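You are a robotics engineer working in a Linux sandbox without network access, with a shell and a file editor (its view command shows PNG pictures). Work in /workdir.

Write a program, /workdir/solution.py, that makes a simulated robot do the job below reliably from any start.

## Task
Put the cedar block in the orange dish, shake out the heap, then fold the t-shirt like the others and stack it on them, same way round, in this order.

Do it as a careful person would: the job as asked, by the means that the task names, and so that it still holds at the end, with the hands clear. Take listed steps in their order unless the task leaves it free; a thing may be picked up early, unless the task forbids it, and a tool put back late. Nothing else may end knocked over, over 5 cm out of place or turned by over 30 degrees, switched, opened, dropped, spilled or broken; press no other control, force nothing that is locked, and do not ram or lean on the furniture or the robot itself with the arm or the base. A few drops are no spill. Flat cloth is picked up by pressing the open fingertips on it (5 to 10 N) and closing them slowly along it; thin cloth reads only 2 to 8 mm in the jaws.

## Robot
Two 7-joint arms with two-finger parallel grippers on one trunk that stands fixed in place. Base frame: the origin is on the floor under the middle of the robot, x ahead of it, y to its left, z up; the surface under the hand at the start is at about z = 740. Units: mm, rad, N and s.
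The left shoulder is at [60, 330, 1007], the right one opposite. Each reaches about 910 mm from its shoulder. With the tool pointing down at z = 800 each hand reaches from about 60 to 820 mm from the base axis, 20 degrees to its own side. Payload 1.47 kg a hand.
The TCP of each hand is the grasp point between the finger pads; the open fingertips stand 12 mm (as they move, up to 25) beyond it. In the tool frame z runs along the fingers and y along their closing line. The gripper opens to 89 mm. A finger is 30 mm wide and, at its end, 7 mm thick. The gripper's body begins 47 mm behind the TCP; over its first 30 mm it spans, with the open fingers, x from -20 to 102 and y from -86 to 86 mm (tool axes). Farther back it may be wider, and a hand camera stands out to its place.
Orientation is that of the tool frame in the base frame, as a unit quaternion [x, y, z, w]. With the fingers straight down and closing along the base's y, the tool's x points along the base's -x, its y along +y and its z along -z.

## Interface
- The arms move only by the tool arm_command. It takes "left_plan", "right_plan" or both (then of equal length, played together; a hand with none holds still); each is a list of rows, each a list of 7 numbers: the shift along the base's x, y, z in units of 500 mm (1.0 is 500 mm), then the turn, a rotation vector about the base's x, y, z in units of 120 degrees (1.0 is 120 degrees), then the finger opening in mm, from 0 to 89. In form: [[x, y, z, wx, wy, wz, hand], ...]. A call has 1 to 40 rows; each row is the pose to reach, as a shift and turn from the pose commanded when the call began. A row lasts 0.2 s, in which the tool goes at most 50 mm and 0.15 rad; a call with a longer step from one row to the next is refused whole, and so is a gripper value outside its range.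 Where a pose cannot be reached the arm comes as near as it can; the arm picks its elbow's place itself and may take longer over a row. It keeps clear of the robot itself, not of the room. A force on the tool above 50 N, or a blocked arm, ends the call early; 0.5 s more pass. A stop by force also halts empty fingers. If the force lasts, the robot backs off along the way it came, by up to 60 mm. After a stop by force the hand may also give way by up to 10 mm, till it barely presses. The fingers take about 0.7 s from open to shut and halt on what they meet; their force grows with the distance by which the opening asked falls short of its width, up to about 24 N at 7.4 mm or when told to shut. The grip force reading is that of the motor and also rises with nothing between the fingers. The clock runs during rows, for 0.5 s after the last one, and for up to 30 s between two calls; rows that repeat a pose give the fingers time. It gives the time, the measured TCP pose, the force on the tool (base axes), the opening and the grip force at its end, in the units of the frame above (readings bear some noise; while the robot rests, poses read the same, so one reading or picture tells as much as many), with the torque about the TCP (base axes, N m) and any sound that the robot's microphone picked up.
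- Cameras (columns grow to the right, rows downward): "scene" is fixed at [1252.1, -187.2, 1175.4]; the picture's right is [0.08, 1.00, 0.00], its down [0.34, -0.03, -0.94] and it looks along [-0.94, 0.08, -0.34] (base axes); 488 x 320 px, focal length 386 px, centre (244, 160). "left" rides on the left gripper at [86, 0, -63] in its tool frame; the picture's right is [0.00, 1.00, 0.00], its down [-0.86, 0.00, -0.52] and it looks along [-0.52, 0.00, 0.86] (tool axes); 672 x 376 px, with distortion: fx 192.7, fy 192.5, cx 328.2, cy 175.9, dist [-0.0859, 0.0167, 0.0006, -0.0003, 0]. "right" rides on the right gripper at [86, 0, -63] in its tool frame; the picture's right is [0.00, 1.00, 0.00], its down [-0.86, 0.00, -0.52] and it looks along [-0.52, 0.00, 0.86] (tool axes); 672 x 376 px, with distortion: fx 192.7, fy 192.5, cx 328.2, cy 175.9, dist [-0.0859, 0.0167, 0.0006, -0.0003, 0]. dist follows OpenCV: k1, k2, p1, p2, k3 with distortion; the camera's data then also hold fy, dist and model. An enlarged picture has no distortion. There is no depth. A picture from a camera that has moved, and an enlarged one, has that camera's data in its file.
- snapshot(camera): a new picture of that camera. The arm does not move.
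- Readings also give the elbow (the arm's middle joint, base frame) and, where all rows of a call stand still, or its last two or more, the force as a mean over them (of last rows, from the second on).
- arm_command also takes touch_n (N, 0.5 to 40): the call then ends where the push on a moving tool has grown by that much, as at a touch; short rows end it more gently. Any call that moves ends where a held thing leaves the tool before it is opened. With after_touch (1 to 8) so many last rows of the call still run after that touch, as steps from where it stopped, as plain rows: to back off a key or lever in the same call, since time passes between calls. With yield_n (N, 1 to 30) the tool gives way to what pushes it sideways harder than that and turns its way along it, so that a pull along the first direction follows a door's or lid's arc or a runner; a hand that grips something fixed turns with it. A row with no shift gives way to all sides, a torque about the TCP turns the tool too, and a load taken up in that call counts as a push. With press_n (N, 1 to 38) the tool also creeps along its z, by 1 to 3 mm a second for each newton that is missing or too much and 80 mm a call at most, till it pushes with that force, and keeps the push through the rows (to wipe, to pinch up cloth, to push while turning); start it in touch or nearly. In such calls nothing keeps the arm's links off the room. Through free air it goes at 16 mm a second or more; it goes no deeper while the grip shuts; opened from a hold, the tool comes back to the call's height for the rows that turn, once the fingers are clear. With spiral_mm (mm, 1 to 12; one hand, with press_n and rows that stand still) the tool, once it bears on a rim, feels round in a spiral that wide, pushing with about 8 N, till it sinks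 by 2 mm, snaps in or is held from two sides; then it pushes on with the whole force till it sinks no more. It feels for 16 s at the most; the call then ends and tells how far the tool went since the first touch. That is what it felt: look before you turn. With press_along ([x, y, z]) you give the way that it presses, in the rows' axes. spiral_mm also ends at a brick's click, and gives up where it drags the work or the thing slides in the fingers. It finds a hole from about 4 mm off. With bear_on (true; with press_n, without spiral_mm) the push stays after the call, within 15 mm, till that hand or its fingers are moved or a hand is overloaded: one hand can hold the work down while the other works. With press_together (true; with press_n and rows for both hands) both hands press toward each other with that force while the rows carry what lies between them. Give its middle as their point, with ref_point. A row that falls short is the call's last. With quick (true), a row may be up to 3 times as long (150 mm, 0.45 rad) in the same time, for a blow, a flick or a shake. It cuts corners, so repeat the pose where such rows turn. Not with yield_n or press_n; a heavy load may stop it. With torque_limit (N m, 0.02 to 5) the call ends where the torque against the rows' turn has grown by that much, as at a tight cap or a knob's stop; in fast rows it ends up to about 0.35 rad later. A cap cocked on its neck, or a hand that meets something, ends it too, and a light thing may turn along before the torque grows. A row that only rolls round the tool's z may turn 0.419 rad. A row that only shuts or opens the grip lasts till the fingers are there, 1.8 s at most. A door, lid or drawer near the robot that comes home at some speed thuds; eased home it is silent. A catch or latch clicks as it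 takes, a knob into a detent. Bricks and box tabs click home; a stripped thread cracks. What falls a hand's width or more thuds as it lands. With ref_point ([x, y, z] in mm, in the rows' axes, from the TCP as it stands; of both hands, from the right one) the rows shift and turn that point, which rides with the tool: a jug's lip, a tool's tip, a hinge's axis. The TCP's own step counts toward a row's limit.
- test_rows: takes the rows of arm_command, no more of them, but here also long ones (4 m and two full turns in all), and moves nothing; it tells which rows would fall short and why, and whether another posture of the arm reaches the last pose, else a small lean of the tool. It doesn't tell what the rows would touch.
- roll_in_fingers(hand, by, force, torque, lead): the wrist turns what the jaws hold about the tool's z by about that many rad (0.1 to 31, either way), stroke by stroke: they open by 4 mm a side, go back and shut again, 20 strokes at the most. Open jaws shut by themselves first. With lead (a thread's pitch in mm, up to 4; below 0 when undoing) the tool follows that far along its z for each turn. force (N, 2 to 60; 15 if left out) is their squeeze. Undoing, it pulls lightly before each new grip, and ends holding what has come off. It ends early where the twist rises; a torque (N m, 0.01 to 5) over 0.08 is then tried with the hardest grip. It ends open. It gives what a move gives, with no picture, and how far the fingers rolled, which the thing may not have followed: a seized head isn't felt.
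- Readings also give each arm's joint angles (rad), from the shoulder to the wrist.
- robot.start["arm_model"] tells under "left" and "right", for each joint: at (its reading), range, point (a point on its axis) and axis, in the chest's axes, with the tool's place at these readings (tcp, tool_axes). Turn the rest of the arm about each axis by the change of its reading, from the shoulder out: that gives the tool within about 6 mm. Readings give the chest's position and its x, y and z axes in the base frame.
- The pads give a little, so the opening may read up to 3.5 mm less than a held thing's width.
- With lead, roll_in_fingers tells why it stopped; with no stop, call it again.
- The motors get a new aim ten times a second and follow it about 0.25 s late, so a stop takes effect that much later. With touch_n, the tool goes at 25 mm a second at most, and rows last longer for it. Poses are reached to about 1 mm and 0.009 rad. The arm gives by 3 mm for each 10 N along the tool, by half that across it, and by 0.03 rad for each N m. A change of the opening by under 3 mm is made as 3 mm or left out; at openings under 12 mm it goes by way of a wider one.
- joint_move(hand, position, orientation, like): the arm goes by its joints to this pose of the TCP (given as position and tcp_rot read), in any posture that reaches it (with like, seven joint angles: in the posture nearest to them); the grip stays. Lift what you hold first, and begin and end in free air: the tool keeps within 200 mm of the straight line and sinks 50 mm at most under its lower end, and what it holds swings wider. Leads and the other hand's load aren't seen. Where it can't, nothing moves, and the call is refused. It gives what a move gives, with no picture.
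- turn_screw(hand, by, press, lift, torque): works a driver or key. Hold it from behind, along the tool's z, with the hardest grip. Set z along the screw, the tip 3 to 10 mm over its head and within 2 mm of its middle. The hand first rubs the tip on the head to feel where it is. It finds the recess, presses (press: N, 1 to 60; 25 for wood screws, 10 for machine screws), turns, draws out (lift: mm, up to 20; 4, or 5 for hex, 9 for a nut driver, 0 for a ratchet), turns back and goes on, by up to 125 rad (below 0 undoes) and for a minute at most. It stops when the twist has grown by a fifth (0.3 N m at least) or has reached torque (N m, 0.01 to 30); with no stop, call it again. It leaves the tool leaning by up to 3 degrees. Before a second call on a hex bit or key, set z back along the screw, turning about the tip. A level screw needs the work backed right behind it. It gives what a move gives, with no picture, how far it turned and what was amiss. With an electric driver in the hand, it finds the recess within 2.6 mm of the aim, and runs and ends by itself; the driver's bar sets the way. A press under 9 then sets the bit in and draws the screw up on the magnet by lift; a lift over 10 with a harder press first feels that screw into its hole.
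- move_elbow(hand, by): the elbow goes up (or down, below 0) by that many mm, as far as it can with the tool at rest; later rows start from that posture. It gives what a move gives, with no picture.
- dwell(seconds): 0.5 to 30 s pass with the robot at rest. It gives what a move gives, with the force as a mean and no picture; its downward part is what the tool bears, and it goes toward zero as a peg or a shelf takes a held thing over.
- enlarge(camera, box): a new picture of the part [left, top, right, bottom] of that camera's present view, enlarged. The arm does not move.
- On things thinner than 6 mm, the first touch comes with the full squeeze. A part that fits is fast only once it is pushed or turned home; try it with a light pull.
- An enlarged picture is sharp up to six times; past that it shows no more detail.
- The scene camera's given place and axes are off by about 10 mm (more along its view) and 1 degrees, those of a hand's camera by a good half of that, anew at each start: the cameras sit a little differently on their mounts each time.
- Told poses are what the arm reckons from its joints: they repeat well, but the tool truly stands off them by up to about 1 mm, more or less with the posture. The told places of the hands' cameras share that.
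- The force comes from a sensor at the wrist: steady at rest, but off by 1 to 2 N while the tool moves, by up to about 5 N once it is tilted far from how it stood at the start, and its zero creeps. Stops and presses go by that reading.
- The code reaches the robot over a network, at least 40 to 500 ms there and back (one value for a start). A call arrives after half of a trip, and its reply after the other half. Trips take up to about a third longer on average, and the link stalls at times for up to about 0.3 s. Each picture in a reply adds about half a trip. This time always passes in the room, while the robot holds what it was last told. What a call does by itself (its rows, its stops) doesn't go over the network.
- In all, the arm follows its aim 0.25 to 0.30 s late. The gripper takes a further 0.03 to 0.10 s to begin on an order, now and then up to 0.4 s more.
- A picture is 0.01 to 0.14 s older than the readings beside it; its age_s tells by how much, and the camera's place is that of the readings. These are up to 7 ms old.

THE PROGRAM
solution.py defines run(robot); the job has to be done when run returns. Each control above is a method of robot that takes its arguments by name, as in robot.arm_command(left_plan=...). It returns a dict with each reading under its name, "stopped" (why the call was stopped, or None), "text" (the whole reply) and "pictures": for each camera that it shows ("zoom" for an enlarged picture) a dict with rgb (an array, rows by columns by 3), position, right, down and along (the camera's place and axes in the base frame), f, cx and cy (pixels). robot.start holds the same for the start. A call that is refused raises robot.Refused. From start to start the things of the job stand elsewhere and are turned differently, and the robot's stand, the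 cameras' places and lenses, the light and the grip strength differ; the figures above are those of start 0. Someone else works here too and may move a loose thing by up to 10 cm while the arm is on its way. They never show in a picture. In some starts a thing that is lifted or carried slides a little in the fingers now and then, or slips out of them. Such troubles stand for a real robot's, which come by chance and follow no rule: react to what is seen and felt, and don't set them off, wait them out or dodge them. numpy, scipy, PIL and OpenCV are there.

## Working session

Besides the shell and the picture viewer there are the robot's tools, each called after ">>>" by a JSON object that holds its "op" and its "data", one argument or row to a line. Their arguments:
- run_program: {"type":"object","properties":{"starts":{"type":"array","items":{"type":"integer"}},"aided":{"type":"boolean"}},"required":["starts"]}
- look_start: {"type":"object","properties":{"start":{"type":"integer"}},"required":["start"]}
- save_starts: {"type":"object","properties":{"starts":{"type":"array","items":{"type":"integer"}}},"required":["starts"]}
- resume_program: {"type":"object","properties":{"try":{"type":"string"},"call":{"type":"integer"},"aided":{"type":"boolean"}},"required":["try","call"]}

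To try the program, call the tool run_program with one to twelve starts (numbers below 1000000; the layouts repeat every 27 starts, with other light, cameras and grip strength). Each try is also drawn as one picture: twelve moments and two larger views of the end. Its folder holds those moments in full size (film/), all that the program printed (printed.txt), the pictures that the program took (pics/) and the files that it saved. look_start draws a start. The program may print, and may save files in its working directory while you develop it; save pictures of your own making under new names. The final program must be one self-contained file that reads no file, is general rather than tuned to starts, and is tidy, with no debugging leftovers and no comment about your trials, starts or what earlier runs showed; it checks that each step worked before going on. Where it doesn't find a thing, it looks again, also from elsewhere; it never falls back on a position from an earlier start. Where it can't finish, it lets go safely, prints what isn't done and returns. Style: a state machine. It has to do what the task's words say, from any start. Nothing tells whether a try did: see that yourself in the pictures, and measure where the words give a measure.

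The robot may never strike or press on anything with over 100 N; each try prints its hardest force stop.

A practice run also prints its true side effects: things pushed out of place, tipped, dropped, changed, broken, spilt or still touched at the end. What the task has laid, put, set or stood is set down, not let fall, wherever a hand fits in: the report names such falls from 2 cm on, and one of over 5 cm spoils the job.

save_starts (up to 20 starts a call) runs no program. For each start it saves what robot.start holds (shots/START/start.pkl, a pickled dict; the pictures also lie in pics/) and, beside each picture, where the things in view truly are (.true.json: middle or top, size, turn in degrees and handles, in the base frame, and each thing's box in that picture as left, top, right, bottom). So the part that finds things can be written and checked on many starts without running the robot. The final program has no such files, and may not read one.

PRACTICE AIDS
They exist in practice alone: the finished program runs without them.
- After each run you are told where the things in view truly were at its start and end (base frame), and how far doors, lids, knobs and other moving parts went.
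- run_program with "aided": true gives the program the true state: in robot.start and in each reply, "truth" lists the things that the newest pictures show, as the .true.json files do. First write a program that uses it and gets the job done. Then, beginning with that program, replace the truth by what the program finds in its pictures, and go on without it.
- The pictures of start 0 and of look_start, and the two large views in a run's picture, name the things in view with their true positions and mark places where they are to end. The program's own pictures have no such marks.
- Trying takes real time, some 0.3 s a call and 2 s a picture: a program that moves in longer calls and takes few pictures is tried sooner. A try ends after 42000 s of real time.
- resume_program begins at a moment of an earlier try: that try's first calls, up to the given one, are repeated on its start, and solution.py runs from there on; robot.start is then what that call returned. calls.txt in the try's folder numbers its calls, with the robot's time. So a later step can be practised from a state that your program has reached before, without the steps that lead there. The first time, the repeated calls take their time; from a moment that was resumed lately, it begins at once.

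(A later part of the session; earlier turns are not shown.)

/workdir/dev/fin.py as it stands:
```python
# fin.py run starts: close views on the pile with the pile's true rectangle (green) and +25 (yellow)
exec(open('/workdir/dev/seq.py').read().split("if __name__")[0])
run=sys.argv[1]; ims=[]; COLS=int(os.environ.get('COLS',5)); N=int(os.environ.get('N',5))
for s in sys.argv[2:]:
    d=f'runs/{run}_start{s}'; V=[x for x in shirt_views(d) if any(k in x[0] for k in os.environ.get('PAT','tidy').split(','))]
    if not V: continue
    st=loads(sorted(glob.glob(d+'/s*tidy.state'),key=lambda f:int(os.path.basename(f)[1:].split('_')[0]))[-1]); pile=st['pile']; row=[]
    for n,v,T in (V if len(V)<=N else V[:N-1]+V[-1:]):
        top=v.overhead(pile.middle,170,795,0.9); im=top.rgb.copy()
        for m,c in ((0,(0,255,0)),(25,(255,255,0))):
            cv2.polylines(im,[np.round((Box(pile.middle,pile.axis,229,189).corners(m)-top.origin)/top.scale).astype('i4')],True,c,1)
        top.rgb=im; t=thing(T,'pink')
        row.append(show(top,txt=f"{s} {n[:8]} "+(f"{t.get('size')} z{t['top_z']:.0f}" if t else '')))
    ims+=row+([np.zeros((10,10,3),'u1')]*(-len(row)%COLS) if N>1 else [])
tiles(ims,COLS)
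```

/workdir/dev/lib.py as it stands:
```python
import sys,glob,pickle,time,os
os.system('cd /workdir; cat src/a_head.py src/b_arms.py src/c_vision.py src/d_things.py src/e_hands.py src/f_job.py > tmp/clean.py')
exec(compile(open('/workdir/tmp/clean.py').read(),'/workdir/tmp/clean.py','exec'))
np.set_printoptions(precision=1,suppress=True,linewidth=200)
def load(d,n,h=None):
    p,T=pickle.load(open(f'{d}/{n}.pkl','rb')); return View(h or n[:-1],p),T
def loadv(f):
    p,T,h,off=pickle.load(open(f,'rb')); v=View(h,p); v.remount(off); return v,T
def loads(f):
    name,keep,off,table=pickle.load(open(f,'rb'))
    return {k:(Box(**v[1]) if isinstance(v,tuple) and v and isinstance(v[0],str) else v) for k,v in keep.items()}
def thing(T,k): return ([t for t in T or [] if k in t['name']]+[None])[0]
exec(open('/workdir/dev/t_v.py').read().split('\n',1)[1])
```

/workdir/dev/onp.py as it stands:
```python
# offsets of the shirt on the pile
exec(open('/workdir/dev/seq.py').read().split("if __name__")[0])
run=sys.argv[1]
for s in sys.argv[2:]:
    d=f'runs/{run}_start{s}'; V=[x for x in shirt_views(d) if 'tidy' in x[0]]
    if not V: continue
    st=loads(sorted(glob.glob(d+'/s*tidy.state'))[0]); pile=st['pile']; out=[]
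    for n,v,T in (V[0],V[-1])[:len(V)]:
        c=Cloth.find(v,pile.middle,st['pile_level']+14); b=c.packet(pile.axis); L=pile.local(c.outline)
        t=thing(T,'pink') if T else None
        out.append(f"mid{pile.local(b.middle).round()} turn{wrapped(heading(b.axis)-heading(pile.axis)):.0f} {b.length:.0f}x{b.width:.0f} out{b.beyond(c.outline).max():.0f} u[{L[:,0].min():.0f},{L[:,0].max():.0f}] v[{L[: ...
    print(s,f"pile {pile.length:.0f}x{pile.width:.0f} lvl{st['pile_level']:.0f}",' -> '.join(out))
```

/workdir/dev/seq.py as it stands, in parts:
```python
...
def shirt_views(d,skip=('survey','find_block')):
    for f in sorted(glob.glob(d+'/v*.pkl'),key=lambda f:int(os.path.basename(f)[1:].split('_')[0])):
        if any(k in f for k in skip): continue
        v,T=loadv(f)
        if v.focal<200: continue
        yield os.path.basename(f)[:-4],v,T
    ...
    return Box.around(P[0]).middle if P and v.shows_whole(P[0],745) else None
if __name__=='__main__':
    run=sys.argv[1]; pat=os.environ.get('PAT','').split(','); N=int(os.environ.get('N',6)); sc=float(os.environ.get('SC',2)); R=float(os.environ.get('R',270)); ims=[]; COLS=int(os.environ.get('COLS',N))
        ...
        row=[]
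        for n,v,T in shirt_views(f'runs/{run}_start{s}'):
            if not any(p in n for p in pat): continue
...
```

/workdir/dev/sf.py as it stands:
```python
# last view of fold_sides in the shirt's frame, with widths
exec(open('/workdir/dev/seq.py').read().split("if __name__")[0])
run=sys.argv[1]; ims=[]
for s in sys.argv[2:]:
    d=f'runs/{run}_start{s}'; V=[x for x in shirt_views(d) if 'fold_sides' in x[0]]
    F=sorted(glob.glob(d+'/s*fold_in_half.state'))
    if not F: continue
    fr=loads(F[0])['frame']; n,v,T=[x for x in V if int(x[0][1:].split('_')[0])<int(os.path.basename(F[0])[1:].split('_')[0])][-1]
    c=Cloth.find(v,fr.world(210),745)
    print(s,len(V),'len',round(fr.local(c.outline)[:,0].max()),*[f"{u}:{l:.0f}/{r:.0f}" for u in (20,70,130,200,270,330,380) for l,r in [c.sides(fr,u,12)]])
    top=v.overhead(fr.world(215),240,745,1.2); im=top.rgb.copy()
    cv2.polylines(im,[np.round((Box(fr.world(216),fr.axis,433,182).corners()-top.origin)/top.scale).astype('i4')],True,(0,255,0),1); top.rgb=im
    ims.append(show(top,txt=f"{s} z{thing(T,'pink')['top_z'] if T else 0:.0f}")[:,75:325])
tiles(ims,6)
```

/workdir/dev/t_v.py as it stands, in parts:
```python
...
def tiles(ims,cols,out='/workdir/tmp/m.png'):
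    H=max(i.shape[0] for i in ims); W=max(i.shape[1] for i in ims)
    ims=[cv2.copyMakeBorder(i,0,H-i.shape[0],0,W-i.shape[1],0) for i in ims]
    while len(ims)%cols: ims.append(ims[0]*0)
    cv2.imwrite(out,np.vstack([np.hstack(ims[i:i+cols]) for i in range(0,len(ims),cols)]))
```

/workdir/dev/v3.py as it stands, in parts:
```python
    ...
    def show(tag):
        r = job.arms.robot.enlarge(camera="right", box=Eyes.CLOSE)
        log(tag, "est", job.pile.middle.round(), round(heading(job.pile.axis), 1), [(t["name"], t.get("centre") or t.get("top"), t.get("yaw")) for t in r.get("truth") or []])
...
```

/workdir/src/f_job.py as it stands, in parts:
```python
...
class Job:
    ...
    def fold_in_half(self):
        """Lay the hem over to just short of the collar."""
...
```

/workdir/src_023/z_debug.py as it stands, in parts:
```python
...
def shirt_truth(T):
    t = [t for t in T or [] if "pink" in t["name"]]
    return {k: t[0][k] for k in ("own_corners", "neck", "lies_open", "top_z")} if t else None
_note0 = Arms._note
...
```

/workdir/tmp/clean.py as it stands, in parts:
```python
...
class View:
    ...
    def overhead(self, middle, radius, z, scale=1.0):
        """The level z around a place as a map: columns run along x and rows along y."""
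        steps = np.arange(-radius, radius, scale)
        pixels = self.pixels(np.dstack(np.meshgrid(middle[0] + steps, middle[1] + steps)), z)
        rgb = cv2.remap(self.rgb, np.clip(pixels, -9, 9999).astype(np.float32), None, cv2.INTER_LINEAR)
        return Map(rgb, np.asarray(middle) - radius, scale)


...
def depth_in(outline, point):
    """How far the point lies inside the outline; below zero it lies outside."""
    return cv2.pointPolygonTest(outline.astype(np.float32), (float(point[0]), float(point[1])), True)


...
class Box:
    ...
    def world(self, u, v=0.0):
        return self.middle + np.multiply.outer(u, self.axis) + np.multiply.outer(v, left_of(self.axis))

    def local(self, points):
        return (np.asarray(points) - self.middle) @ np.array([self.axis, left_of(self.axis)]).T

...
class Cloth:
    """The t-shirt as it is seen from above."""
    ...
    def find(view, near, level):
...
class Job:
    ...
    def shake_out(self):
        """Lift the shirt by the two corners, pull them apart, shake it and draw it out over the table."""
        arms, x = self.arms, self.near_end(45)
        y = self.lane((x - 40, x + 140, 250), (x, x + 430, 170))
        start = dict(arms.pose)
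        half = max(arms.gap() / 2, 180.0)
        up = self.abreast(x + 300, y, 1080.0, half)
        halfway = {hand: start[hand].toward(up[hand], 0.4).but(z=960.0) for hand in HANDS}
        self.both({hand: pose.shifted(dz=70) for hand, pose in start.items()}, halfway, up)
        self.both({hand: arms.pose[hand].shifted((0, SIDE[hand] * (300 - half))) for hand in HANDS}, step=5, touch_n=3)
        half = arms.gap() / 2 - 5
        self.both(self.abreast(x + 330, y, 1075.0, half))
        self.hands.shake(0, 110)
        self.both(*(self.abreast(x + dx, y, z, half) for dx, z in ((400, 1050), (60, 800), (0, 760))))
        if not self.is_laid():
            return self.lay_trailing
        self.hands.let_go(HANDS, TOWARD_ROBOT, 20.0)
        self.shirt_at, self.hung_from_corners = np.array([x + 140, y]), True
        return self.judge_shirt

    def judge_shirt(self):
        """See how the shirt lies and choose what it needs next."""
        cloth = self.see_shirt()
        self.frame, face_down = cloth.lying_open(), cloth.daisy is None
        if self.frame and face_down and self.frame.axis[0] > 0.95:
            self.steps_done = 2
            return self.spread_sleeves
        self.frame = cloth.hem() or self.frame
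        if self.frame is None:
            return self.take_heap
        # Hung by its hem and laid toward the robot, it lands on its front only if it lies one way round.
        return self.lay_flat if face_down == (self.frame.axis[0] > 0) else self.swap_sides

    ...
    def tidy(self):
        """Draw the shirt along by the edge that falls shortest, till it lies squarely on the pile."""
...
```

>>> {"op": "run_program", "data": {
  "starts": [110,112,114,116,118,119,120,124,128,129,131,134],
  "aided": true
}}

```text
start 110: the program ran to its end; ended at 338 s after 164 calls; force stops 0; side effects: none; picture: runs/024_start110/film.png
truly, at the start (base frame, mm): cedar block middle [469.0, -331.0, 796.0], turned -178.0 degrees; orange dish top [672.0, -352.0, 743.0], turned -83.0 degrees; pink daisy t-shirt middle [742.0, 318.0, 772.0], its own corners (two of the hem, then the upper outer ends) [[762.0, 241.0, 741.0], [740.0, 311.0, 741.0], [830.0, 385.0, 741.0], [677.0, 250.0, 741.0]], the middle of its top edge [749.0, 404.0, 745.0], 21% lying open; folded teal t-shirt middle [467.0, -330.0, 776.0], turned -87.0 degrees; folded yellow t-shirt middle [467.0, -325.0, 755.0], turned -90.0 degrees; shirt tray middle [465.0, -327.0, 744.0], turned -88.0 degrees; orange dish middle [672.0, -352.0, 748.0], turned -83.0 degrees
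truly, at the end (base frame, mm): cedar block middle [675.0, -350.0, 754.0], turned 97.0 degrees; orange dish top [672.0, -352.0, 743.0], turned -83.0 degrees; pink daisy t-shirt middle [445.0, -330.0, 800.0], its own corners (two of the hem, then the upper outer ends) [[541.0, -231.0, 784.0], [546.0, -368.0, 792.0], [468.0, -313.0, 792.0], [483.0, -350.0, 814.0]], the middle of its top edge [559.0, -313.0, 788.0], 30% lying open
Done.

start 112: the program ran to its end; ended at 367 s after 188 calls; force stops 0; side effects: none; picture: runs/024_start112/film.png
truly, at the start (base frame, mm): cedar block middle [500.0, -335.0, 796.0], turned 178.0 degrees; orange dish top [710.0, -321.0, 743.0], turned -90.0 degrees; pink daisy t-shirt middle [784.0, 302.0, 772.0], its own corners (two of the hem, then the upper outer ends) [[807.0, 226.0, 741.0], [782.0, 295.0, 741.0], [869.0, 374.0, 741.0], [722.0, 231.0, 741.0]], the middle of its top edge [787.0, 389.0, 745.0], 20% lying open; folded teal t-shirt middle [499.0, -334.0, 776.0], turned -91.0 degrees; folded yellow t-shirt middle [497.0, -332.0, 755.0], turned -94.0 degrees; shirt tray middle [496.0, -331.0, 744.0], turned -92.0 degrees; orange dish middle [710.0, -321.0, 748.0], turned -90.0 degrees
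truly, at the end (base frame, mm): cedar block middle [710.0, -324.0, 754.0], turned -90.0 degrees; orange dish top [710.0, -321.0, 743.0], turned -90.0 degrees; pink daisy t-shirt middle [477.0, -341.0, 800.0], its own corners (two of the hem, then the upper outer ends) [[552.0, -301.0, 796.0], [550.0, -368.0, 789.0], [524.0, -314.0, 797.0], [510.0, -383.0, 812.0]], the middle of its top edge [601.0, -339.0, 788.0], 30% lying open
Done.

start 114: the program ran to its end; ended at 411 s after 204 calls; force stops 0; side effects: none; picture: runs/024_start114/film.png
truly, at the start (base frame, mm): cedar block middle [400.0, -407.0, 796.0], turned 170.0 degrees; orange dish top [619.0, -453.0, 743.0], turned -95.0 degrees; pink daisy t-shirt middle [683.0, 228.0, 772.0], its own corners (two of the hem, then the upper outer ends) [[655.0, 154.0, 741.0], [677.0, 224.0, 741.0], [793.0, 233.0, 741.0], [590.0, 209.0, 741.0]], the middle of its top edge [737.0, 296.0, 745.0], 20% lying open; folded teal t-shirt middle [399.0, -406.0, 776.0], turned -99.0 degrees; folded yellow t-shirt middle [397.0, -408.0, 755.0], turned -101.0 degrees; shirt tray middle [396.0, -403.0, 744.0], turned -100.0 degrees; orange dish middle [619.0, -453.0, 748.0], turned -95.0 degrees
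truly, at the end (base frame, mm): cedar block middle [621.0, -455.0, 754.0], turned 86.0 degrees; orange dish top [619.0, -453.0, 743.0], turned -95.0 degrees; pink daisy t-shirt middle [398.0, -413.0, 799.0], its own corners (two of the hem, then the upper outer ends) [[523.0, -351.0, 782.0], [513.0, -478.0, 786.0], [404.0, -393.0, 791.0], [425.0, -446.0, 809.0]], the middle of its top edge [491.0, -424.0, 803.0], 29% lying open; folded teal t-shirt middle [396.0, -411.0, 776.0], turned -93.0 degrees; folded yellow t-shirt middle [394.0, -411.0, 755.0], turned -96.0 degrees; shirt tray middle [393.0, -407.0, 744.0], turned -94.0 degrees
Done.

start 116: the program ran to its end; ended at 385 s after 182 calls; force stops 0; side effects: none; picture: runs/024_start116/film.png
truly, at the start (base frame, mm): cedar block middle [451.0, -627.0, 796.0], turned 169.0 degrees; orange dish top [670.0, -592.0, 743.0], turned -82.0 degrees; pink daisy t-shirt middle [656.0, 68.0, 772.0], its own corners (two of the hem, then the upper outer ends) [[657.0, -11.0, 741.0], [652.0, 62.0, 741.0], [757.0, 113.0, 741.0], [577.0, 17.0, 741.0]], the middle of its top edge [682.0, 151.0, 745.0], 21% lying open; folded teal t-shirt middle [450.0, -626.0, 776.0], turned -99.0 degrees; folded yellow t-shirt middle [448.0, -627.0, 755.0], turned -102.0 degrees; shirt tray middle [448.0, -622.0, 744.0], turned -101.0 degrees
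truly, at the end (base frame, mm): cedar block middle [671.0, -592.0, 754.0], turned 98.0 degrees; orange dish top [670.0, -592.0, 743.0], turned -82.0 degrees; pink daisy t-shirt middle [439.0, -628.0, 800.0], its own corners (two of the hem, then the upper outer ends) [[564.0, -557.0, 801.0], [509.0, -670.0, 797.0], [457.0, -594.0, 799.0], [473.0, -668.0, 815.0]], the middle of its top edge [550.0, -617.0, 788.0], 29% lying open; folded teal t-shirt middle [452.0, -627.0, 776.0], turned -93.0 degrees; folded yellow t-shirt middle [451.0, -627.0, 755.0], turned -95.0 degrees; shirt tray middle [450.0, -624.0, 744.0], turned -94.0 degrees
Done.

start 118: the program ran to its end; ended at 409 s after 173 calls; force stops 0; side effects: none; picture: runs/024_start118/film.png
truly, at the start (base frame, mm): cedar block middle [402.0, -618.0, 796.0], turned 171.0 degrees; orange dish top [623.0, -638.0, 743.0], turned -102.0 degrees; pink daisy t-shirt middle [678.0, 28.0, 772.0], its own corners (two of the hem, then the upper outer ends) [[686.0, -51.0, 741.0], [674.0, 21.0, 741.0], [774.0, 82.0, 741.0], [603.0, -31.0, 741.0]], the middle of its top edge [696.0, 112.0, 745.0], 20% lying open; folded teal t-shirt middle [401.0, -617.0, 776.0], turned -98.0 degrees; folded yellow t-shirt middle [399.0, -619.0, 755.0], turned -101.0 degrees; shirt tray middle [399.0, -613.0, 744.0], turned -99.0 degrees; orange dish middle [623.0, -638.0, 748.0], turned -102.0 degrees
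truly, at the end (base frame, mm): cedar block middle [626.0, -635.0, 754.0], turned 78.0 degrees; orange dish top [623.0, -638.0, 743.0], turned -102.0 degrees; pink daisy t-shirt middle [392.0, -618.0, 801.0], its own corners (two of the hem, then the upper outer ends) [[502.0, -559.0, 796.0], [474.0, -665.0, 799.0], [449.0, -599.0, 814.0], [422.0, -631.0, 806.0]], the middle of its top edge [502.0, -616.0, 788.0], 30% lying open; folded teal t-shirt middle [403.0, -617.0, 776.0], turned -93.0 degrees; folded yellow t-shirt middle [401.0, -617.0, 755.0], turned -95.0 degrees; shirt tray middle [401.0, -614.0, 744.0], turned -94.0 degrees
Done.

start 119: the program ran to its end; ended at 328 s after 171 calls; force stops 0; side effects: none; picture: runs/024_start119/film.png
truly, at the start (base frame, mm): cedar block middle [451.0, -280.0, 796.0], turned 171.0 degrees; orange dish top [669.0, -304.0, 743.0], turned -91.0 degrees; pink daisy t-shirt middle [741.0, 353.0, 772.0], its own corners (two of the hem, then the upper outer ends) [[727.0, 275.0, 741.0], [736.0, 347.0, 741.0], [848.0, 379.0, 741.0], [653.0, 317.0, 741.0]], the middle of its top edge [782.0, 429.0, 745.0], 21% lying open; folded teal t-shirt middle [450.0, -278.0, 776.0], turned -97.0 degrees; folded yellow t-shirt middle [448.0, -281.0, 755.0], turned -100.0 degrees; shirt tray middle [448.0, -275.0, 744.0], turned -99.0 degrees
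truly, at the end (base frame, mm): cedar block middle [670.0, -307.0, 754.0], turned -90.0 degrees; orange dish top [669.0, -304.0, 743.0], turned -91.0 degrees; pink daisy t-shirt middle [447.0, -264.0, 794.0], its own corners (two of the hem, then the upper outer ends) [[563.0, -142.0, 742.0], [533.0, -329.0, 798.0], [490.0, -272.0, 793.0], [457.0, -291.0, 804.0]], the middle of its top edge [552.0, -274.0, 795.0], 32% lying open
Stopped: time cap
Not done: stacking the t-shirt

start 120: the program ran to its end; ended at 414 s after 195 calls; force stops 0; side effects: none; picture: runs/024_start120/film.png
truly, at the start (base frame, mm): cedar block middle [420.0, -447.0, 796.0], turned -179.0 degrees; orange dish top [623.0, -451.0, 743.0], turned -91.0 degrees; pink daisy t-shirt middle [671.0, 193.0, 772.0], its own corners (two of the hem, then the upper outer ends) [[647.0, 117.0, 741.0], [666.0, 188.0, 741.0], [781.0, 203.0, 741.0], [580.0, 170.0, 741.0]], the middle of its top edge [723.0, 263.0, 745.0], 20% lying open; folded teal t-shirt middle [419.0, -446.0, 776.0], turned -88.0 degrees; folded yellow t-shirt middle [418.0, -441.0, 755.0], turned -90.0 degrees; shirt tray middle [416.0, -443.0, 744.0], turned -89.0 degrees
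truly, at the end (base frame, mm): cedar block middle [623.0, -451.0, 754.0], turned 90.0 degrees; orange dish top [623.0, -451.0, 743.0], turned -91.0 degrees; pink daisy t-shirt middle [415.0, -442.0, 801.0], its own corners (two of the hem, then the upper outer ends) [[504.0, -395.0, 794.0], [494.0, -465.0, 801.0], [427.0, -424.0, 792.0], [455.0, -481.0, 812.0]], the middle of its top edge [534.0, -424.0, 788.0], 28% lying open; folded teal t-shirt middle [423.0, -442.0, 776.0], turned -83.0 degrees; folded yellow t-shirt middle [424.0, -435.0, 755.0], turned -86.0 degrees; shirt tray middle [420.0, -439.0, 744.0], turned -84.0 degrees
Done.

start 124: the program ran to its end; ended at 357 s after 180 calls; force stops 0; side effects: none; picture: runs/024_start124/film.png
truly, at the start (base frame, mm): cedar block middle [409.0, -377.0, 796.0], turned -178.0 degrees; orange dish top [620.0, -320.0, 743.0], turned -96.0 degrees; pink daisy t-shirt middle [710.0, 332.0, 772.0], its own corners (two of the hem, then the upper outer ends) [[741.0, 259.0, 741.0], [709.0, 325.0, 741.0], [787.0, 412.0, 741.0], [656.0, 255.0, 741.0]], the middle of its top edge [703.0, 419.0, 745.0], 20% lying open; folded teal t-shirt middle [408.0, -376.0, 776.0], turned -87.0 degrees; folded yellow t-shirt middle [408.0, -371.0, 755.0], turned -90.0 degrees; shirt tray middle [405.0, -373.0, 744.0], turned -88.0 degrees; orange dish middle [620.0, -320.0, 748.0], turned -96.0 degrees
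truly, at the end (base frame, mm): cedar block middle [621.0, -325.0, 754.0], turned -96.0 degrees; orange dish top [620.0, -320.0, 743.0], turned -96.0 degrees; pink daisy t-shirt middle [409.0, -392.0, 795.0], its own corners (two of the hem, then the upper outer ends) [[487.0, -337.0, 796.0], [493.0, -502.0, 741.0], [524.0, -441.0, 787.0], [445.0, -392.0, 806.0]], the middle of its top edge [515.0, -350.0, 788.0], 31% lying open; folded teal t-shirt middle [408.0, -376.0, 776.0], turned -87.0 degrees; folded yellow t-shirt middle [408.0, -371.0, 755.0], turned -89.0 degrees
Stopped: time cap
Not done: stacking the t-shirt

start 128: the program ran to its end; ended at 502 s after 225 calls; force stops 0; side effects: none; picture: runs/024_start128/film.png
truly, at the start (base frame, mm): cedar block middle [471.0, -371.0, 796.0], turned -179.0 degrees; orange dish top [665.0, -330.0, 743.0], turned -90.0 degrees; pink daisy t-shirt middle [637.0, 335.0, 772.0], its own corners (two of the hem, then the upper outer ends) [[641.0, 256.0, 741.0], [633.0, 328.0, 741.0], [736.0, 384.0, 741.0], [560.0, 280.0, 741.0]], the middle of its top edge [660.0, 419.0, 745.0], 21% lying open; folded teal t-shirt middle [469.0, -370.0, 776.0], turned -87.0 degrees; folded yellow t-shirt middle [469.0, -366.0, 755.0], turned -90.0 degrees; shirt tray middle [467.0, -367.0, 744.0], turned -89.0 degrees; orange dish middle [665.0, -330.0, 748.0], turned -90.0 degrees
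truly, at the end (base frame, mm): cedar block middle [665.0, -331.0, 754.0], turned 90.0 degrees; orange dish top [665.0, -330.0, 743.0], turned -90.0 degrees; pink daisy t-shirt middle [460.0, -375.0, 799.0], its own corners (two of the hem, then the upper outer ends) [[537.0, -326.0, 807.0], [586.0, -450.0, 766.0], [491.0, -348.0, 797.0], [461.0, -396.0, 797.0]], the middle of its top edge [569.0, -354.0, 791.0], 29% lying open; folded teal t-shirt middle [469.0, -370.0, 776.0], turned -84.0 degrees
Done.

start 129: the program ran to its end; ended at 427 s after 182 calls; force stops 0; side effects: none; picture: runs/024_start129/film.png
truly, at the start (base frame, mm): cedar block middle [438.0, -454.0, 796.0], turned 178.0 degrees; orange dish top [659.0, -447.0, 743.0], turned -104.0 degrees; pink daisy t-shirt middle [691.0, 184.0, 772.0], its own corners (two of the hem, then the upper outer ends) [[711.0, 107.0, 741.0], [689.0, 176.0, 741.0], [778.0, 252.0, 741.0], [627.0, 115.0, 741.0]], the middle of its top edge [697.0, 270.0, 745.0], 21% lying open; folded teal t-shirt middle [436.0, -453.0, 776.0], turned -91.0 degrees; folded yellow t-shirt middle [435.0, -451.0, 755.0], turned -94.0 degrees; shirt tray middle [434.0, -449.0, 744.0], turned -92.0 degrees; orange dish middle [659.0, -447.0, 748.0], turned -104.0 degrees
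truly, at the end (base frame, mm): cedar block middle [659.0, -450.0, 754.0], turned -104.0 degrees; orange dish top [659.0, -447.0, 743.0], turned -104.0 degrees; pink daisy t-shirt middle [409.0, -449.0, 801.0], its own corners (two of the hem, then the upper outer ends) [[485.0, -386.0, 788.0], [490.0, -486.0, 788.0], [442.0, -414.0, 794.0], [418.0, -474.0, 805.0]], the middle of its top edge [529.0, -443.0, 788.0], 28% lying open; folded teal t-shirt middle [434.0, -454.0, 776.0], turned -87.0 degrees; folded yellow t-shirt middle [434.0, -449.0, 755.0], turned -90.0 degrees; shirt tray middle [431.0, -450.0, 744.0], turned -88.0 degrees
Done.

start 131: the program ran to its end; ended at 379 s after 174 calls; force stops 0; side effects: none; picture: runs/024_start131/film.png
truly, at the start (base frame, mm): cedar block middle [400.0, -453.0, 796.0], turned -177.0 degrees; orange dish top [623.0, -439.0, 743.0], turned -90.0 degrees; pink daisy t-shirt middle [623.0, 222.0, 772.0], its own corners (two of the hem, then the upper outer ends) [[628.0, 143.0, 741.0], [619.0, 215.0, 741.0], [721.0, 272.0, 741.0], [546.0, 166.0, 741.0]], the middle of its top edge [645.0, 306.0, 745.0], 21% lying open; folded teal t-shirt middle [399.0, -452.0, 776.0], turned -86.0 degrees; folded yellow t-shirt middle [399.0, -446.0, 755.0], turned -89.0 degrees; shirt tray middle [396.0, -449.0, 744.0], turned -87.0 degrees
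truly, at the end (base frame, mm): cedar block middle [624.0, -440.0, 754.0], turned 90.0 degrees; orange dish top [623.0, -439.0, 743.0], turned -90.0 degrees; pink daisy t-shirt middle [380.0, -457.0, 801.0], its own corners (two of the hem, then the upper outer ends) [[470.0, -421.0, 796.0], [468.0, -489.0, 791.0], [394.0, -431.0, 800.0], [396.0, -487.0, 814.0]], the middle of its top edge [499.0, -445.0, 788.0], 28% lying open; folded teal t-shirt middle [397.0, -453.0, 776.0], turned -81.0 degrees; folded yellow t-shirt middle [397.0, -444.0, 755.0], turned -83.0 degrees; shirt tray middle [394.0, -450.0, 744.0], turned -82.0 degrees
Done.

start 134: the program ran to its end; ended at 311 s after 161 calls; force stops 0; side effects: none; picture: runs/024_start134/film.png
truly, at the start (base frame, mm): cedar block middle [501.0, -239.0, 796.0], turned -170.0 degrees; orange dish top [722.0, -259.0, 743.0], turned -96.0 degrees; pink daisy t-shirt middle [757.0, 393.0, 772.0], its own corners (two of the hem, then the upper outer ends) [[755.0, 314.0, 741.0], [753.0, 387.0, 741.0], [859.0, 435.0, 741.0], [676.0, 345.0, 741.0]], the middle of its top edge [786.0, 475.0, 745.0], 21% lying open; folded teal t-shirt middle [499.0, -238.0, 776.0], turned -79.0 degrees; folded yellow t-shirt middle [499.0, -229.0, 755.0], turned -81.0 degrees; shirt tray middle [496.0, -236.0, 744.0], turned -80.0 degrees; orange dish middle [722.0, -259.0, 748.0], turned -96.0 degrees
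truly, at the end (base frame, mm): cedar block middle [722.0, -261.0, 754.0], turned -96.0 degrees; orange dish top [722.0, -259.0, 743.0], turned -96.0 degrees; pink daisy t-shirt middle [481.0, -244.0, 800.0], its own corners (two of the hem, then the upper outer ends) [[570.0, -187.0, 800.0], [577.0, -253.0, 799.0], [483.0, -218.0, 797.0], [515.0, -278.0, 806.0]], the middle of its top edge [593.0, -218.0, 789.0], 28% lying open
Done.
```

```bash
cd /workdir; S="110 112 114 116 118 119 120 124 128 129 131 134"; for s in $S; do echo -n "#$s "; grep -E "^==|packet" runs/024_start$s/log.txt | sed -n '/judge_shirt/,$p' | sed 's/ t=.*//; s/== //; s/packet//; s/spread_sleeves/ss/; s/fold_sides/fs/; s/line_up/LU/; s/judge_shirt/J/; s/\[.*\]//' | tr '\n' ' ' | sed 's/  */ /g' | cut -c1-400; echo; done; python3 dev/onp.py 024 $S;  N=1 COLS=4 python3 dev/fin.py 024 $S; cp tmp/m.png tmp/m1.png; python3 dev/sf.py 024 $S; cp tmp/m.png tmp/m2.png
```

```text
#110 J lay_flat J ss ss fs fs fs fs fs fold_in_half LU 3.6 220 200 out 8 LU -178.6 219 200 out 5 stack tidy 7.7 227 205 out 6 return_tray 

#112 J lay_flat J ss ss ss fs fs fs fs fs fold_in_half LU -1.1 234 186 out 5 LU 174.0 232 183 out 5 LU 174.1 234 185 out 4 stack tidy 1.1 241 197 out 6 return_tray return_tray 

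#114 J lay_flat J ss ss ss ss fs fs fs fs fs fold_in_half LU -1.4 219 181 out 8 LU 174.2 216 177 out 6 LU 174.3 217 178 out 6 stack tidy -4.1 214 196 out 8 tidy -5.9 219 196 out 10 tidy -6.7 226 196 out 12 return_tray return_tray 

#116 J lay_flat J ss ss ss fs fs fs fs fs fold_in_half LU 2.6 220 188 out 8 LU -172.9 221 189 out 5 LU -173.0 222 188 out 5 stack tidy -7.7 224 199 out 6 return_tray return_tray 

#118 J lay_flat J ss ss fs fs fs fs fs fold_in_half LU 2.9 221 190 out 7 LU -175.3 221 190 out 6 LU -175.4 221 191 out 6 stack tidy -6.1 227 208 out 3 return_tray return_tray 

#119 J lay_flat J ss ss fs fs fs fs fs fold_in_half LU 2.0 217 195 out 5 LU -174.1 218 194 out 5 stack tidy -5.3 219 204 out 13 tidy -6.3 218 211 out 17 loosen return_tray 

#120 J take_heap shake_out J lay_flat J ss ss fs fs fs fs fs fold_in_half LU -2.0 216 181 out 9 LU 175.3 219 183 out 7 LU 175.2 218 182 out 8 stack tidy 5.7 230 189 out 7 return_tray return_tray 

#124 J lay_flat J ss ss fs fs fs fs fs fold_in_half LU -0.7 219 173 out 9 LU 171.9 217 175 out 4 stack tidy 3.0 234 210 out 13 tidy 4.1 233 216 out 11 tidy 3.5 235 215 out 16 loosen return_tray 

#128 J lay_flat J ss ss ss ss fs fs fs fs fs fs fs fs fs fold_in_half LU -0.2 217 192 out 6 LU 174.8 221 192 out 6 LU 175.1 222 191 out 5 stack tidy 5.3 218 213 out 8 return_tray return_tray 

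#129 J lay_flat J ss ss fs fs fs fs fs fold_in_half LU 5.4 223 184 out 13 LU -177.1 223 186 out 10 LU -177.3 222 185 out 10 stack tidy -1.0 228 195 out 6 tidy 3.1 225 199 out 8 return_tray return_tray 

#131 J lay_flat J ss ss fs fs fs fs fs fold_in_half LU -1.8 219 190 out 9 LU 172.6 219 191 out 8 LU 172.7 219 190 out 9 stack tidy 2.8 222 194 out 13 return_tray return_tray 

#134 J lay_flat J ss ss fs fs fs fs fs fold_in_half LU -0.3 217 186 out 9 LU 174.3 219 187 out 7 stack tidy 11.2 225 194 out 8 return_tray 

110 pile 215x179 lvl786 mid[-7.  4.] turn3 226x203 out6 u[-124,109] v[-107,114] neck[92.  9.] z824
112 pile 215x181 lvl786 mid[-1. -2.] turn-1 241x196 out7 u[-123,119] v[-108,100] neck[107.  -5.] z821
114 pile 216x180 lvl786 mid[22. -3.] turn-0 212x195 out7 u[-86,128] v[-106,102] neck[117.   0.] z821 -> mid[ 9. -3.] turn-3 225x194 out12 u[-112,122] v[-106,101] neck[95. -7.] z823
116 pile 216x179 lvl786 mid[ 1. -0.] turn-3 223x198 out7 u[-118,112] v[-101,102] neck[96. 15.] z824
118 pile 214x179 lvl786 mid[ 3. -0.] turn-2 227x207 out2 u[-112,115] v[-108,106] neck[98.  6.] z823
119 pile 215x180 lvl786 mid[ 7. 12.] turn2 217x203 out13 u[-106,117] v[-92,129] neck[101.  33.] z820 -> mid[4. 8.] turn1 217x210 out17 u[-107,112] v[-103,131] neck[101.  18.] z816
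120 pile 215x178 lvl786 mid[8. 5.] turn1 228x188 out8 u[-107,122] v[-98,103] neck[113.   1.] z823
124 pile 217x180 lvl786 mid[ 16. -18.] turn-1 232x208 out13 u[-101,131] v[-136,92] neck[118.  -3.] z824 -> mid[ 9. -8.] turn0 233x214 out15 u[-110,125] v[-130,107] neck[109.  19.] z819
128 pile 215x180 lvl787 mid[ 4. -5.] turn1 216x212 out8 u[-109,111] v[-113,108] neck[103.   4.] z823
129 pile 215x179 lvl786 mid[-9. 12.] turn-3 226x194 out6 u[-125,101] v[-87,119] neck[90. 10.] z828 -> mid[-4.  4.] turn1 224x198 out8 u[-119,109] v[-99,109] neck[96.  5.] z834
131 pile 213x180 lvl786 mid[-1. -1.] turn-5 221x193 out13 u[-118,114] v[-102,107] neck[102.  -8.] z827
134 pile 216x179 lvl786 mid[-2. -1.] turn-1 224x193 out8 u[-116,109] v[-104,98] neck[98.  1.] z819
110 4 len 430 20:88/-95 70:95/-97 130:99/-99 200:101/-100 270:99/-96 330:89/-86 380:75/-83
112 4 len 432 20:90/-82 70:95/-90 130:95/-93 200:93/-96 270:86/-85 330:80/-89 380:73/-95
114 4 len 430 20:76/-94 70:84/-94 130:91/-95 200:90/-93 270:87/-90 330:81/-88 380:72/-81
116 4 len 424 20:83/-85 70:90/-87 130:99/-87 200:103/-88 270:99/-84 330:91/-82 380:81/-78
118 4 len 426 20:77/-88 70:86/-94 130:92/-94 200:95/-103 270:91/-102 330:89/-98 380:85/-89
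119 4 len 429 20:88/-88 70:93/-95 130:98/-98 200:100/-97 270:99/-93 330:91/-85 380:85/-77
120 4 len 429 20:78/-83 70:86/-84 130:91/-81 200:95/-88 270:96/-87 330:95/-79 380:86/-78
124 4 len 423 20:85/-84 70:86/-90 130:86/-94 200:84/-97 270:77/-96 330:80/-92 380:75/-92
128 8 len 427 20:57/-93 70:59/-100 130:63/-99 200:78/-107 270:87/-106 330:86/-98 380:82/-84
129 4 len 426 20:76/-93 70:82/-89 130:88/-94 200:92/-100 270:94/-86 330:88/-85 380:78/-76
131 4 len 428 20:85/-84 70:92/-82 130:101/-84 200:103/-97 270:98/-97 330:91/-90 380:78/-81
134 4 len 428 20:79/-86 70:85/-89 130:92/-95 200:98/-97 270:93/-96 330:86/-88 380:74/-78
```

View /workdir/tmp/m1.png

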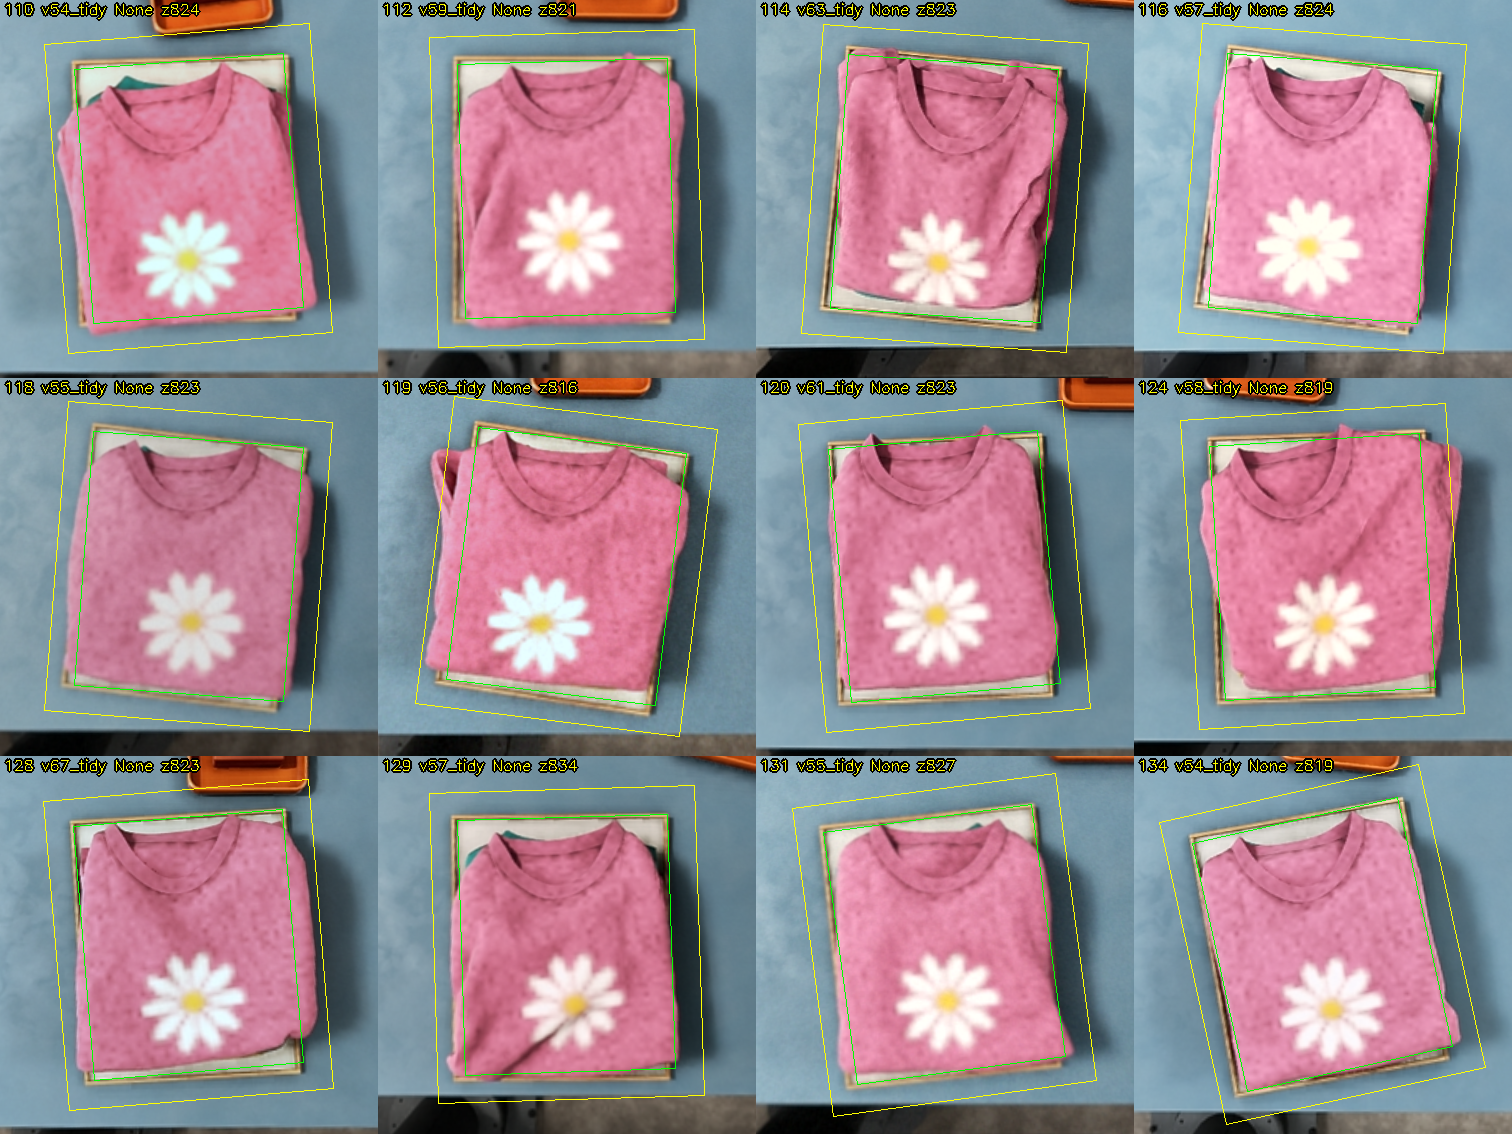

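View /workdir/tmp/m2.png

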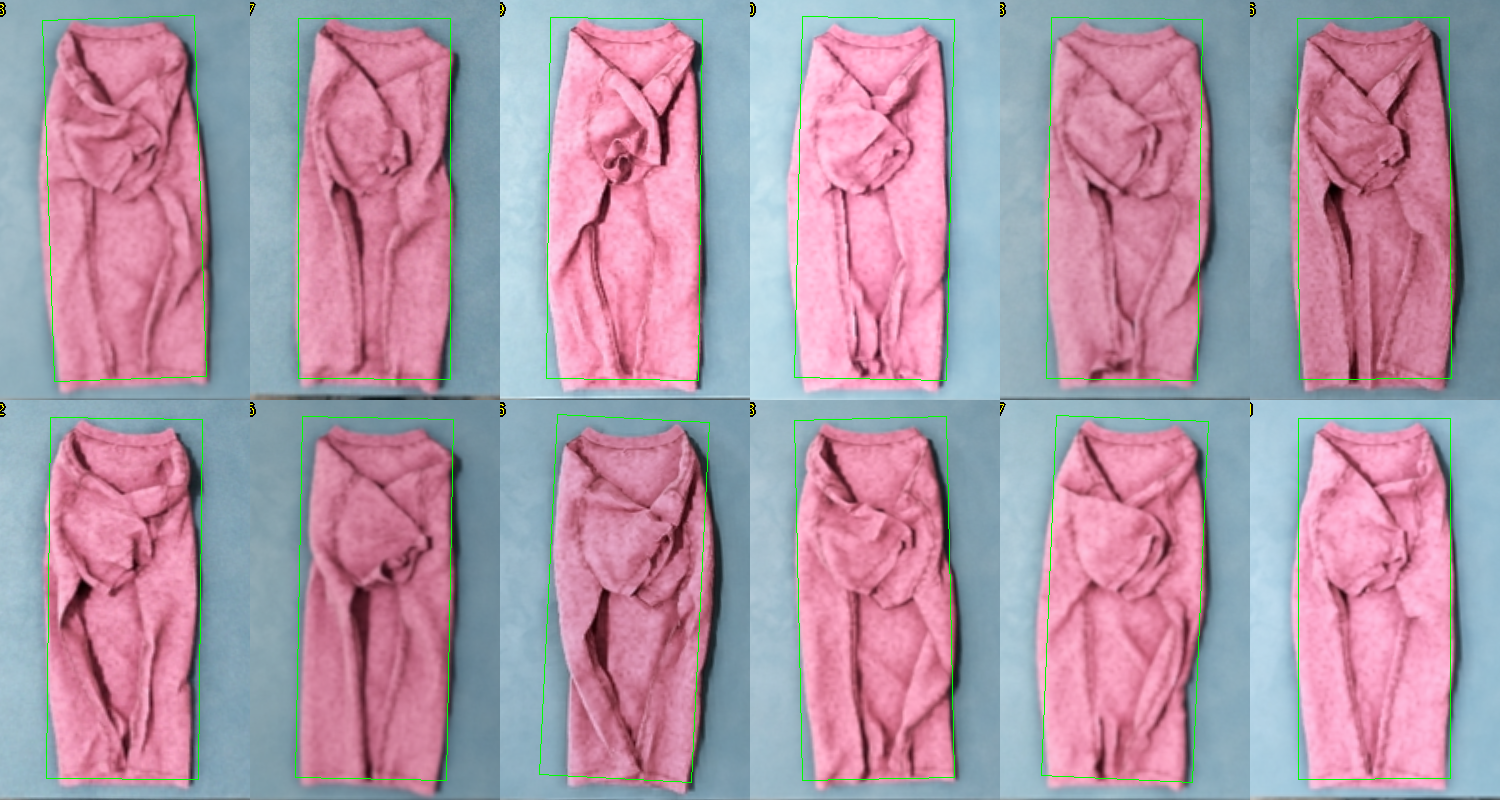

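```bash
cd /workdir; PAT=judge,spread,fold_sides N=14 COLS=7 SC=2.6 R=280 python3 dev/seq.py 024 128; cp tmp/m.png tmp/m3.png; sed -n '/^== fold_sides/,/^== fold_in_half/p' runs/024_start128/log.txt | grep -E "^==|w[0-9]\.[0-9] |stopped" | cut -c1-170
```

```text
== fold_sides t=200.1 R2535 calls=95
  t=213.1 R2678 r[346,-146,742,-184,0,1,0] w2.4 F[0,2,6] J[-1.2,-0.1,1.8] 
  t=215.2 R2740 r[350,-23,750,-184,-2,-25,0] w2.4 F[0,0,0] J[-1.3,-0.7,2.2] 
== fold_sides t=226.5 R2828 calls=106
  t=241.0 R3146 r[567,-200,742,-213,0,0,0] w7.2 F[0,2,8] J[0.4,0.5,-0.2] 
  t=243.9 R3280 r[581,6,757,-156,10,-23,0] w3.2 F[0,0,0] J[0.8,0.9,-0.1] 
== fold_sides t=248.5 R3360 calls=114
  t=261.5 R3497 l[364,147,742,176,0,0,0] w2.4 F[0,-1,6] J[0.4,0.1,0.1] 
  t=263.6 R3553 l[355,46,749,176,2,25,0] w2.4 F[0,-1,2] J[0.7,0.4,0.2] 
== fold_sides t=269.0 R3644 calls=123
  t=279.6 R3801 l[588,201,742,204,1,-1,0] w3.2 F[0,-1,7] J[0.3,0.5,-0.1] 
  t=282.7 R3949 l[596,-31,758,150,13,22,0] w3.2 F[0,0,1] J[0.8,0.9,-0.1] 
== fold_sides t=287.4 R4039 calls=131
  t=299.2 R4190 r[511,-98,744,-182,0,1,0] w3.6 F[-1,0,7] J[0.9,0.5,-0.4] 
  t=301.4 R4302 r[509,-77,759,-182,-1,-25,0] w3.6 F[0,0,0] J[1.1,0.7,-0.6] 
== fold_sides t=305.9 R4405 calls=140
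  t=319.2 R4747 r[459,-98,744,-183,0,1,0] w7.6 F[0,1,7] J[1.0,0.4,-0.5] 
  t=321.3 R4822 r[458,-78,759,-183,-1,-26,0] w4.0 F[0,0,0] J[1.2,0.6,-0.6] 
== fold_sides t=325.9 R4885 calls=148
  t=335.1 R5041 r[416,-102,744,-183,0,0,0] w2.8 F[0,-1,7] J[1.3,0.3,-0.7] 
  t=337.3 R5122 r[414,-72,749,-183,-2,-25,0] w2.8 F[0,0,1] J[1.4,0.6,-0.7] 
== fold_sides t=342.0 R5202 calls=156
  t=355.5 R5538 r[303,-89,744,-183,0,0,0] w2.8 F[0,0,7] J[1.8,0.0,-1.0] 
  t=357.7 R5622 r[300,-70,750,-183,-2,-25,0] w2.8 F[0,0,1] J[1.8,0.4,-0.8] 
== fold_sides t=362.2 R5697 calls=164
== fold_in_half t=362.2 R5697 calls=164
```

View /workdir/tmp/m3.png

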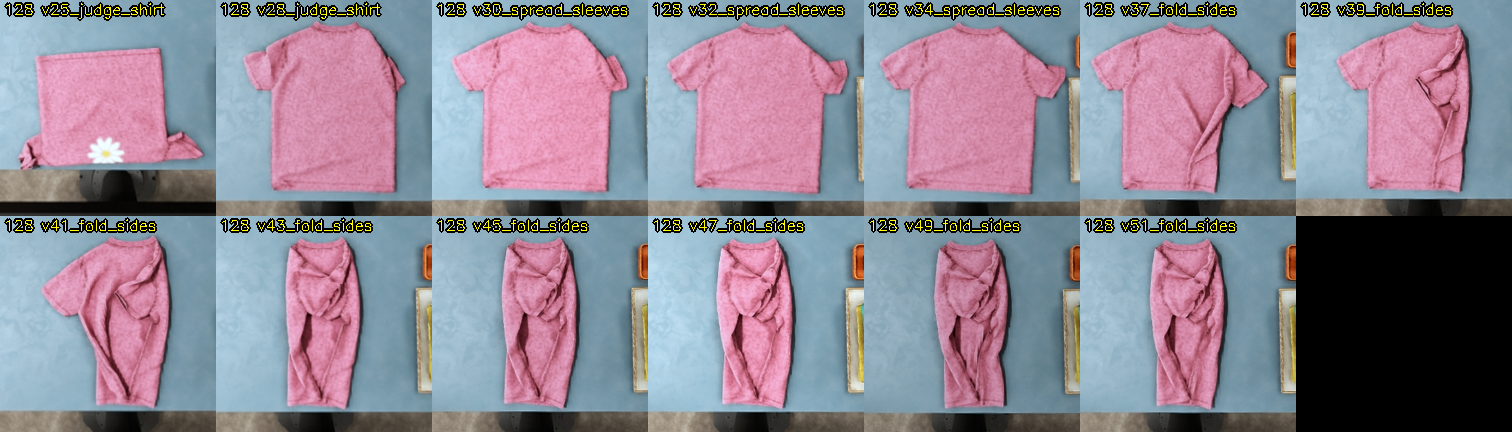

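```bash
cd /workdir; cat > tmp/a.py <<'E'
exec(open('/workdir/dev/seq.py').read().split("if __name__")[0])
for run,S in (('024',(110,112,114,116,118,120,128,129,131,134)),):
  for s in S:
    d=f'runs/{run}_start{s}'; n,v,T=[x for x in shirt_views(d) if 'tidy' in x[0]][0]
    st=loads(sorted(glob.glob(d+'/s*tidy.state'))[0]); pile=st['pile']; t=thing(T,'pink'); te=thing(T,'teal') or thing(T,'yellow')
    c=Cloth.find(v,pile.middle,800); C=np.array(t['corners'])
    print(s,'corners',[(*pile.local(p[:2]).round().astype(int).tolist(),int(p[2]),round(depth_in(c.outline,p[:2]))) for p in C], 'hem',[(*pile.local(p[:2]).round().astype(int).tolist(),int(p[2])) for p in t['own_corners'][:2]], 'teal',te and pile.local(te['centre'][:2]).round())
E
python3 tmp/a.py
```

```text
110 corners [(-109, -105, 803, 1), (74, -94, 788, -2), (77, 102, 780, -4), (-121, 92, 808, 2)] hem [(80, 93, 784), (75, -44, 792)] teal [-1. -1.]
112 corners [(-114, -91, 795, 1), (93, -102, 789, -2), (87, 84, 793, -2), (-111, 93, 800, -1)] hem [(59, 36, 796), (54, -30, 789)] teal [3. 3.]
114 corners [(110, -92, 785, 4), (119, 97, 774, -8), (-76, 96, 805, -2), (-83, -79, 804, 2)] hem [(124, 67, 781), (120, -60, 785)] teal [0. 2.]
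116 corners [(97, -65, 796, 0), (105, 94, 790, -4), (-94, 96, 800, 2), (-109, -93, 807, 2)] hem [(110, 75, 802), (57, -39, 797)] teal [-1.  2.]
118 corners [(90, -104, 788, -4), (81, 97, 793, -3), (-96, 102, 796, 1), (-107, -96, 802, -1)] hem [(97, 63, 796), (72, -44, 799)] teal [-1.  1.]
120 corners [(-100, -82, 810, 1), (98, -85, 791, -4), (112, 72, 796, -1), (-100, 91, 804, 3)] hem [(88, 35, 794), (67, -33, 801)] teal [ 1. -1.]
128 corners [(-88, -99, 798, 2), (110, -97, 776, -12), (93, 87, 799, 0), (-99, 101, 813, 5)] hem [(74, 35, 807), (109, -94, 766)] teal [ 1. -1.]
129 corners [(-115, -79, 814, 2), (104, -44, 789, -4), (103, 64, 790, -3), (-106, 111, 803, 2)] hem [(57, 66, 788), (49, -32, 789)] teal [ 0. -1.]
131 corners [(-112, -89, 807, 4), (106, -64, 791, -2), (96, 80, 792, -1), (-94, 101, 803, 5)] hem [(79, 21, 796), (66, -46, 791)] teal [0. 1.]
134 corners [(-105, -100, 805, 2), (94, -79, 798, 0), (91, 88, 803, 0), (-104, 95, 803, 3)] hem [(82, 36, 800), (74, -30, 799)] teal [1. 2.]
```

```bash
cd /workdir; grep -n -i -A22 "def fold_sides\|def next_flap\|def turn_in" src_019/f_job.py | grep -v '^--' | cut -c1-190 | head -70; grep -n "^FOLD\|^SLEEVE\|^HEM" src_019/f_job.py; PAT=fold_sides N=4 COLS=8 SC=1.9 R=180 python3 - <<'E'
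exec(open('/workdir/dev/seq.py').read().split("if __name__")[0])
ims=[]
for s in (110,112,116,118,120,131,134,129):
    d=f'runs/024_start{s}'; V=[x for x in shirt_views(d) if 'fold_sides' in x[0]]
    fr=loads(sorted(glob.glob(d+'/s*fold_in_half.state'))[0])['frame']
    n,v,T=V[1]; top=v.overhead(fr.world(215,-10),230,747,1.1); im=top.rgb.copy()
    P=[fr.world(u,w) for u,w in ((0,-81),(0,-3),(252,-2),(255,38),(333,79),(390,-34),(410,-81))]
    cv2.polylines(im,[np.round((np.array(P)-top.origin)/top.scale).astype('i4')],True,(0,255,0),1); top.rgb=im
    ims.append(show(top,txt=f"        {s}")[:,50:370].copy())
tiles(ims,4)
E
```

```text
grep: src_019/f_job.py: No such file or directory
grep: src_019/f_job.py: No such file or directory
```

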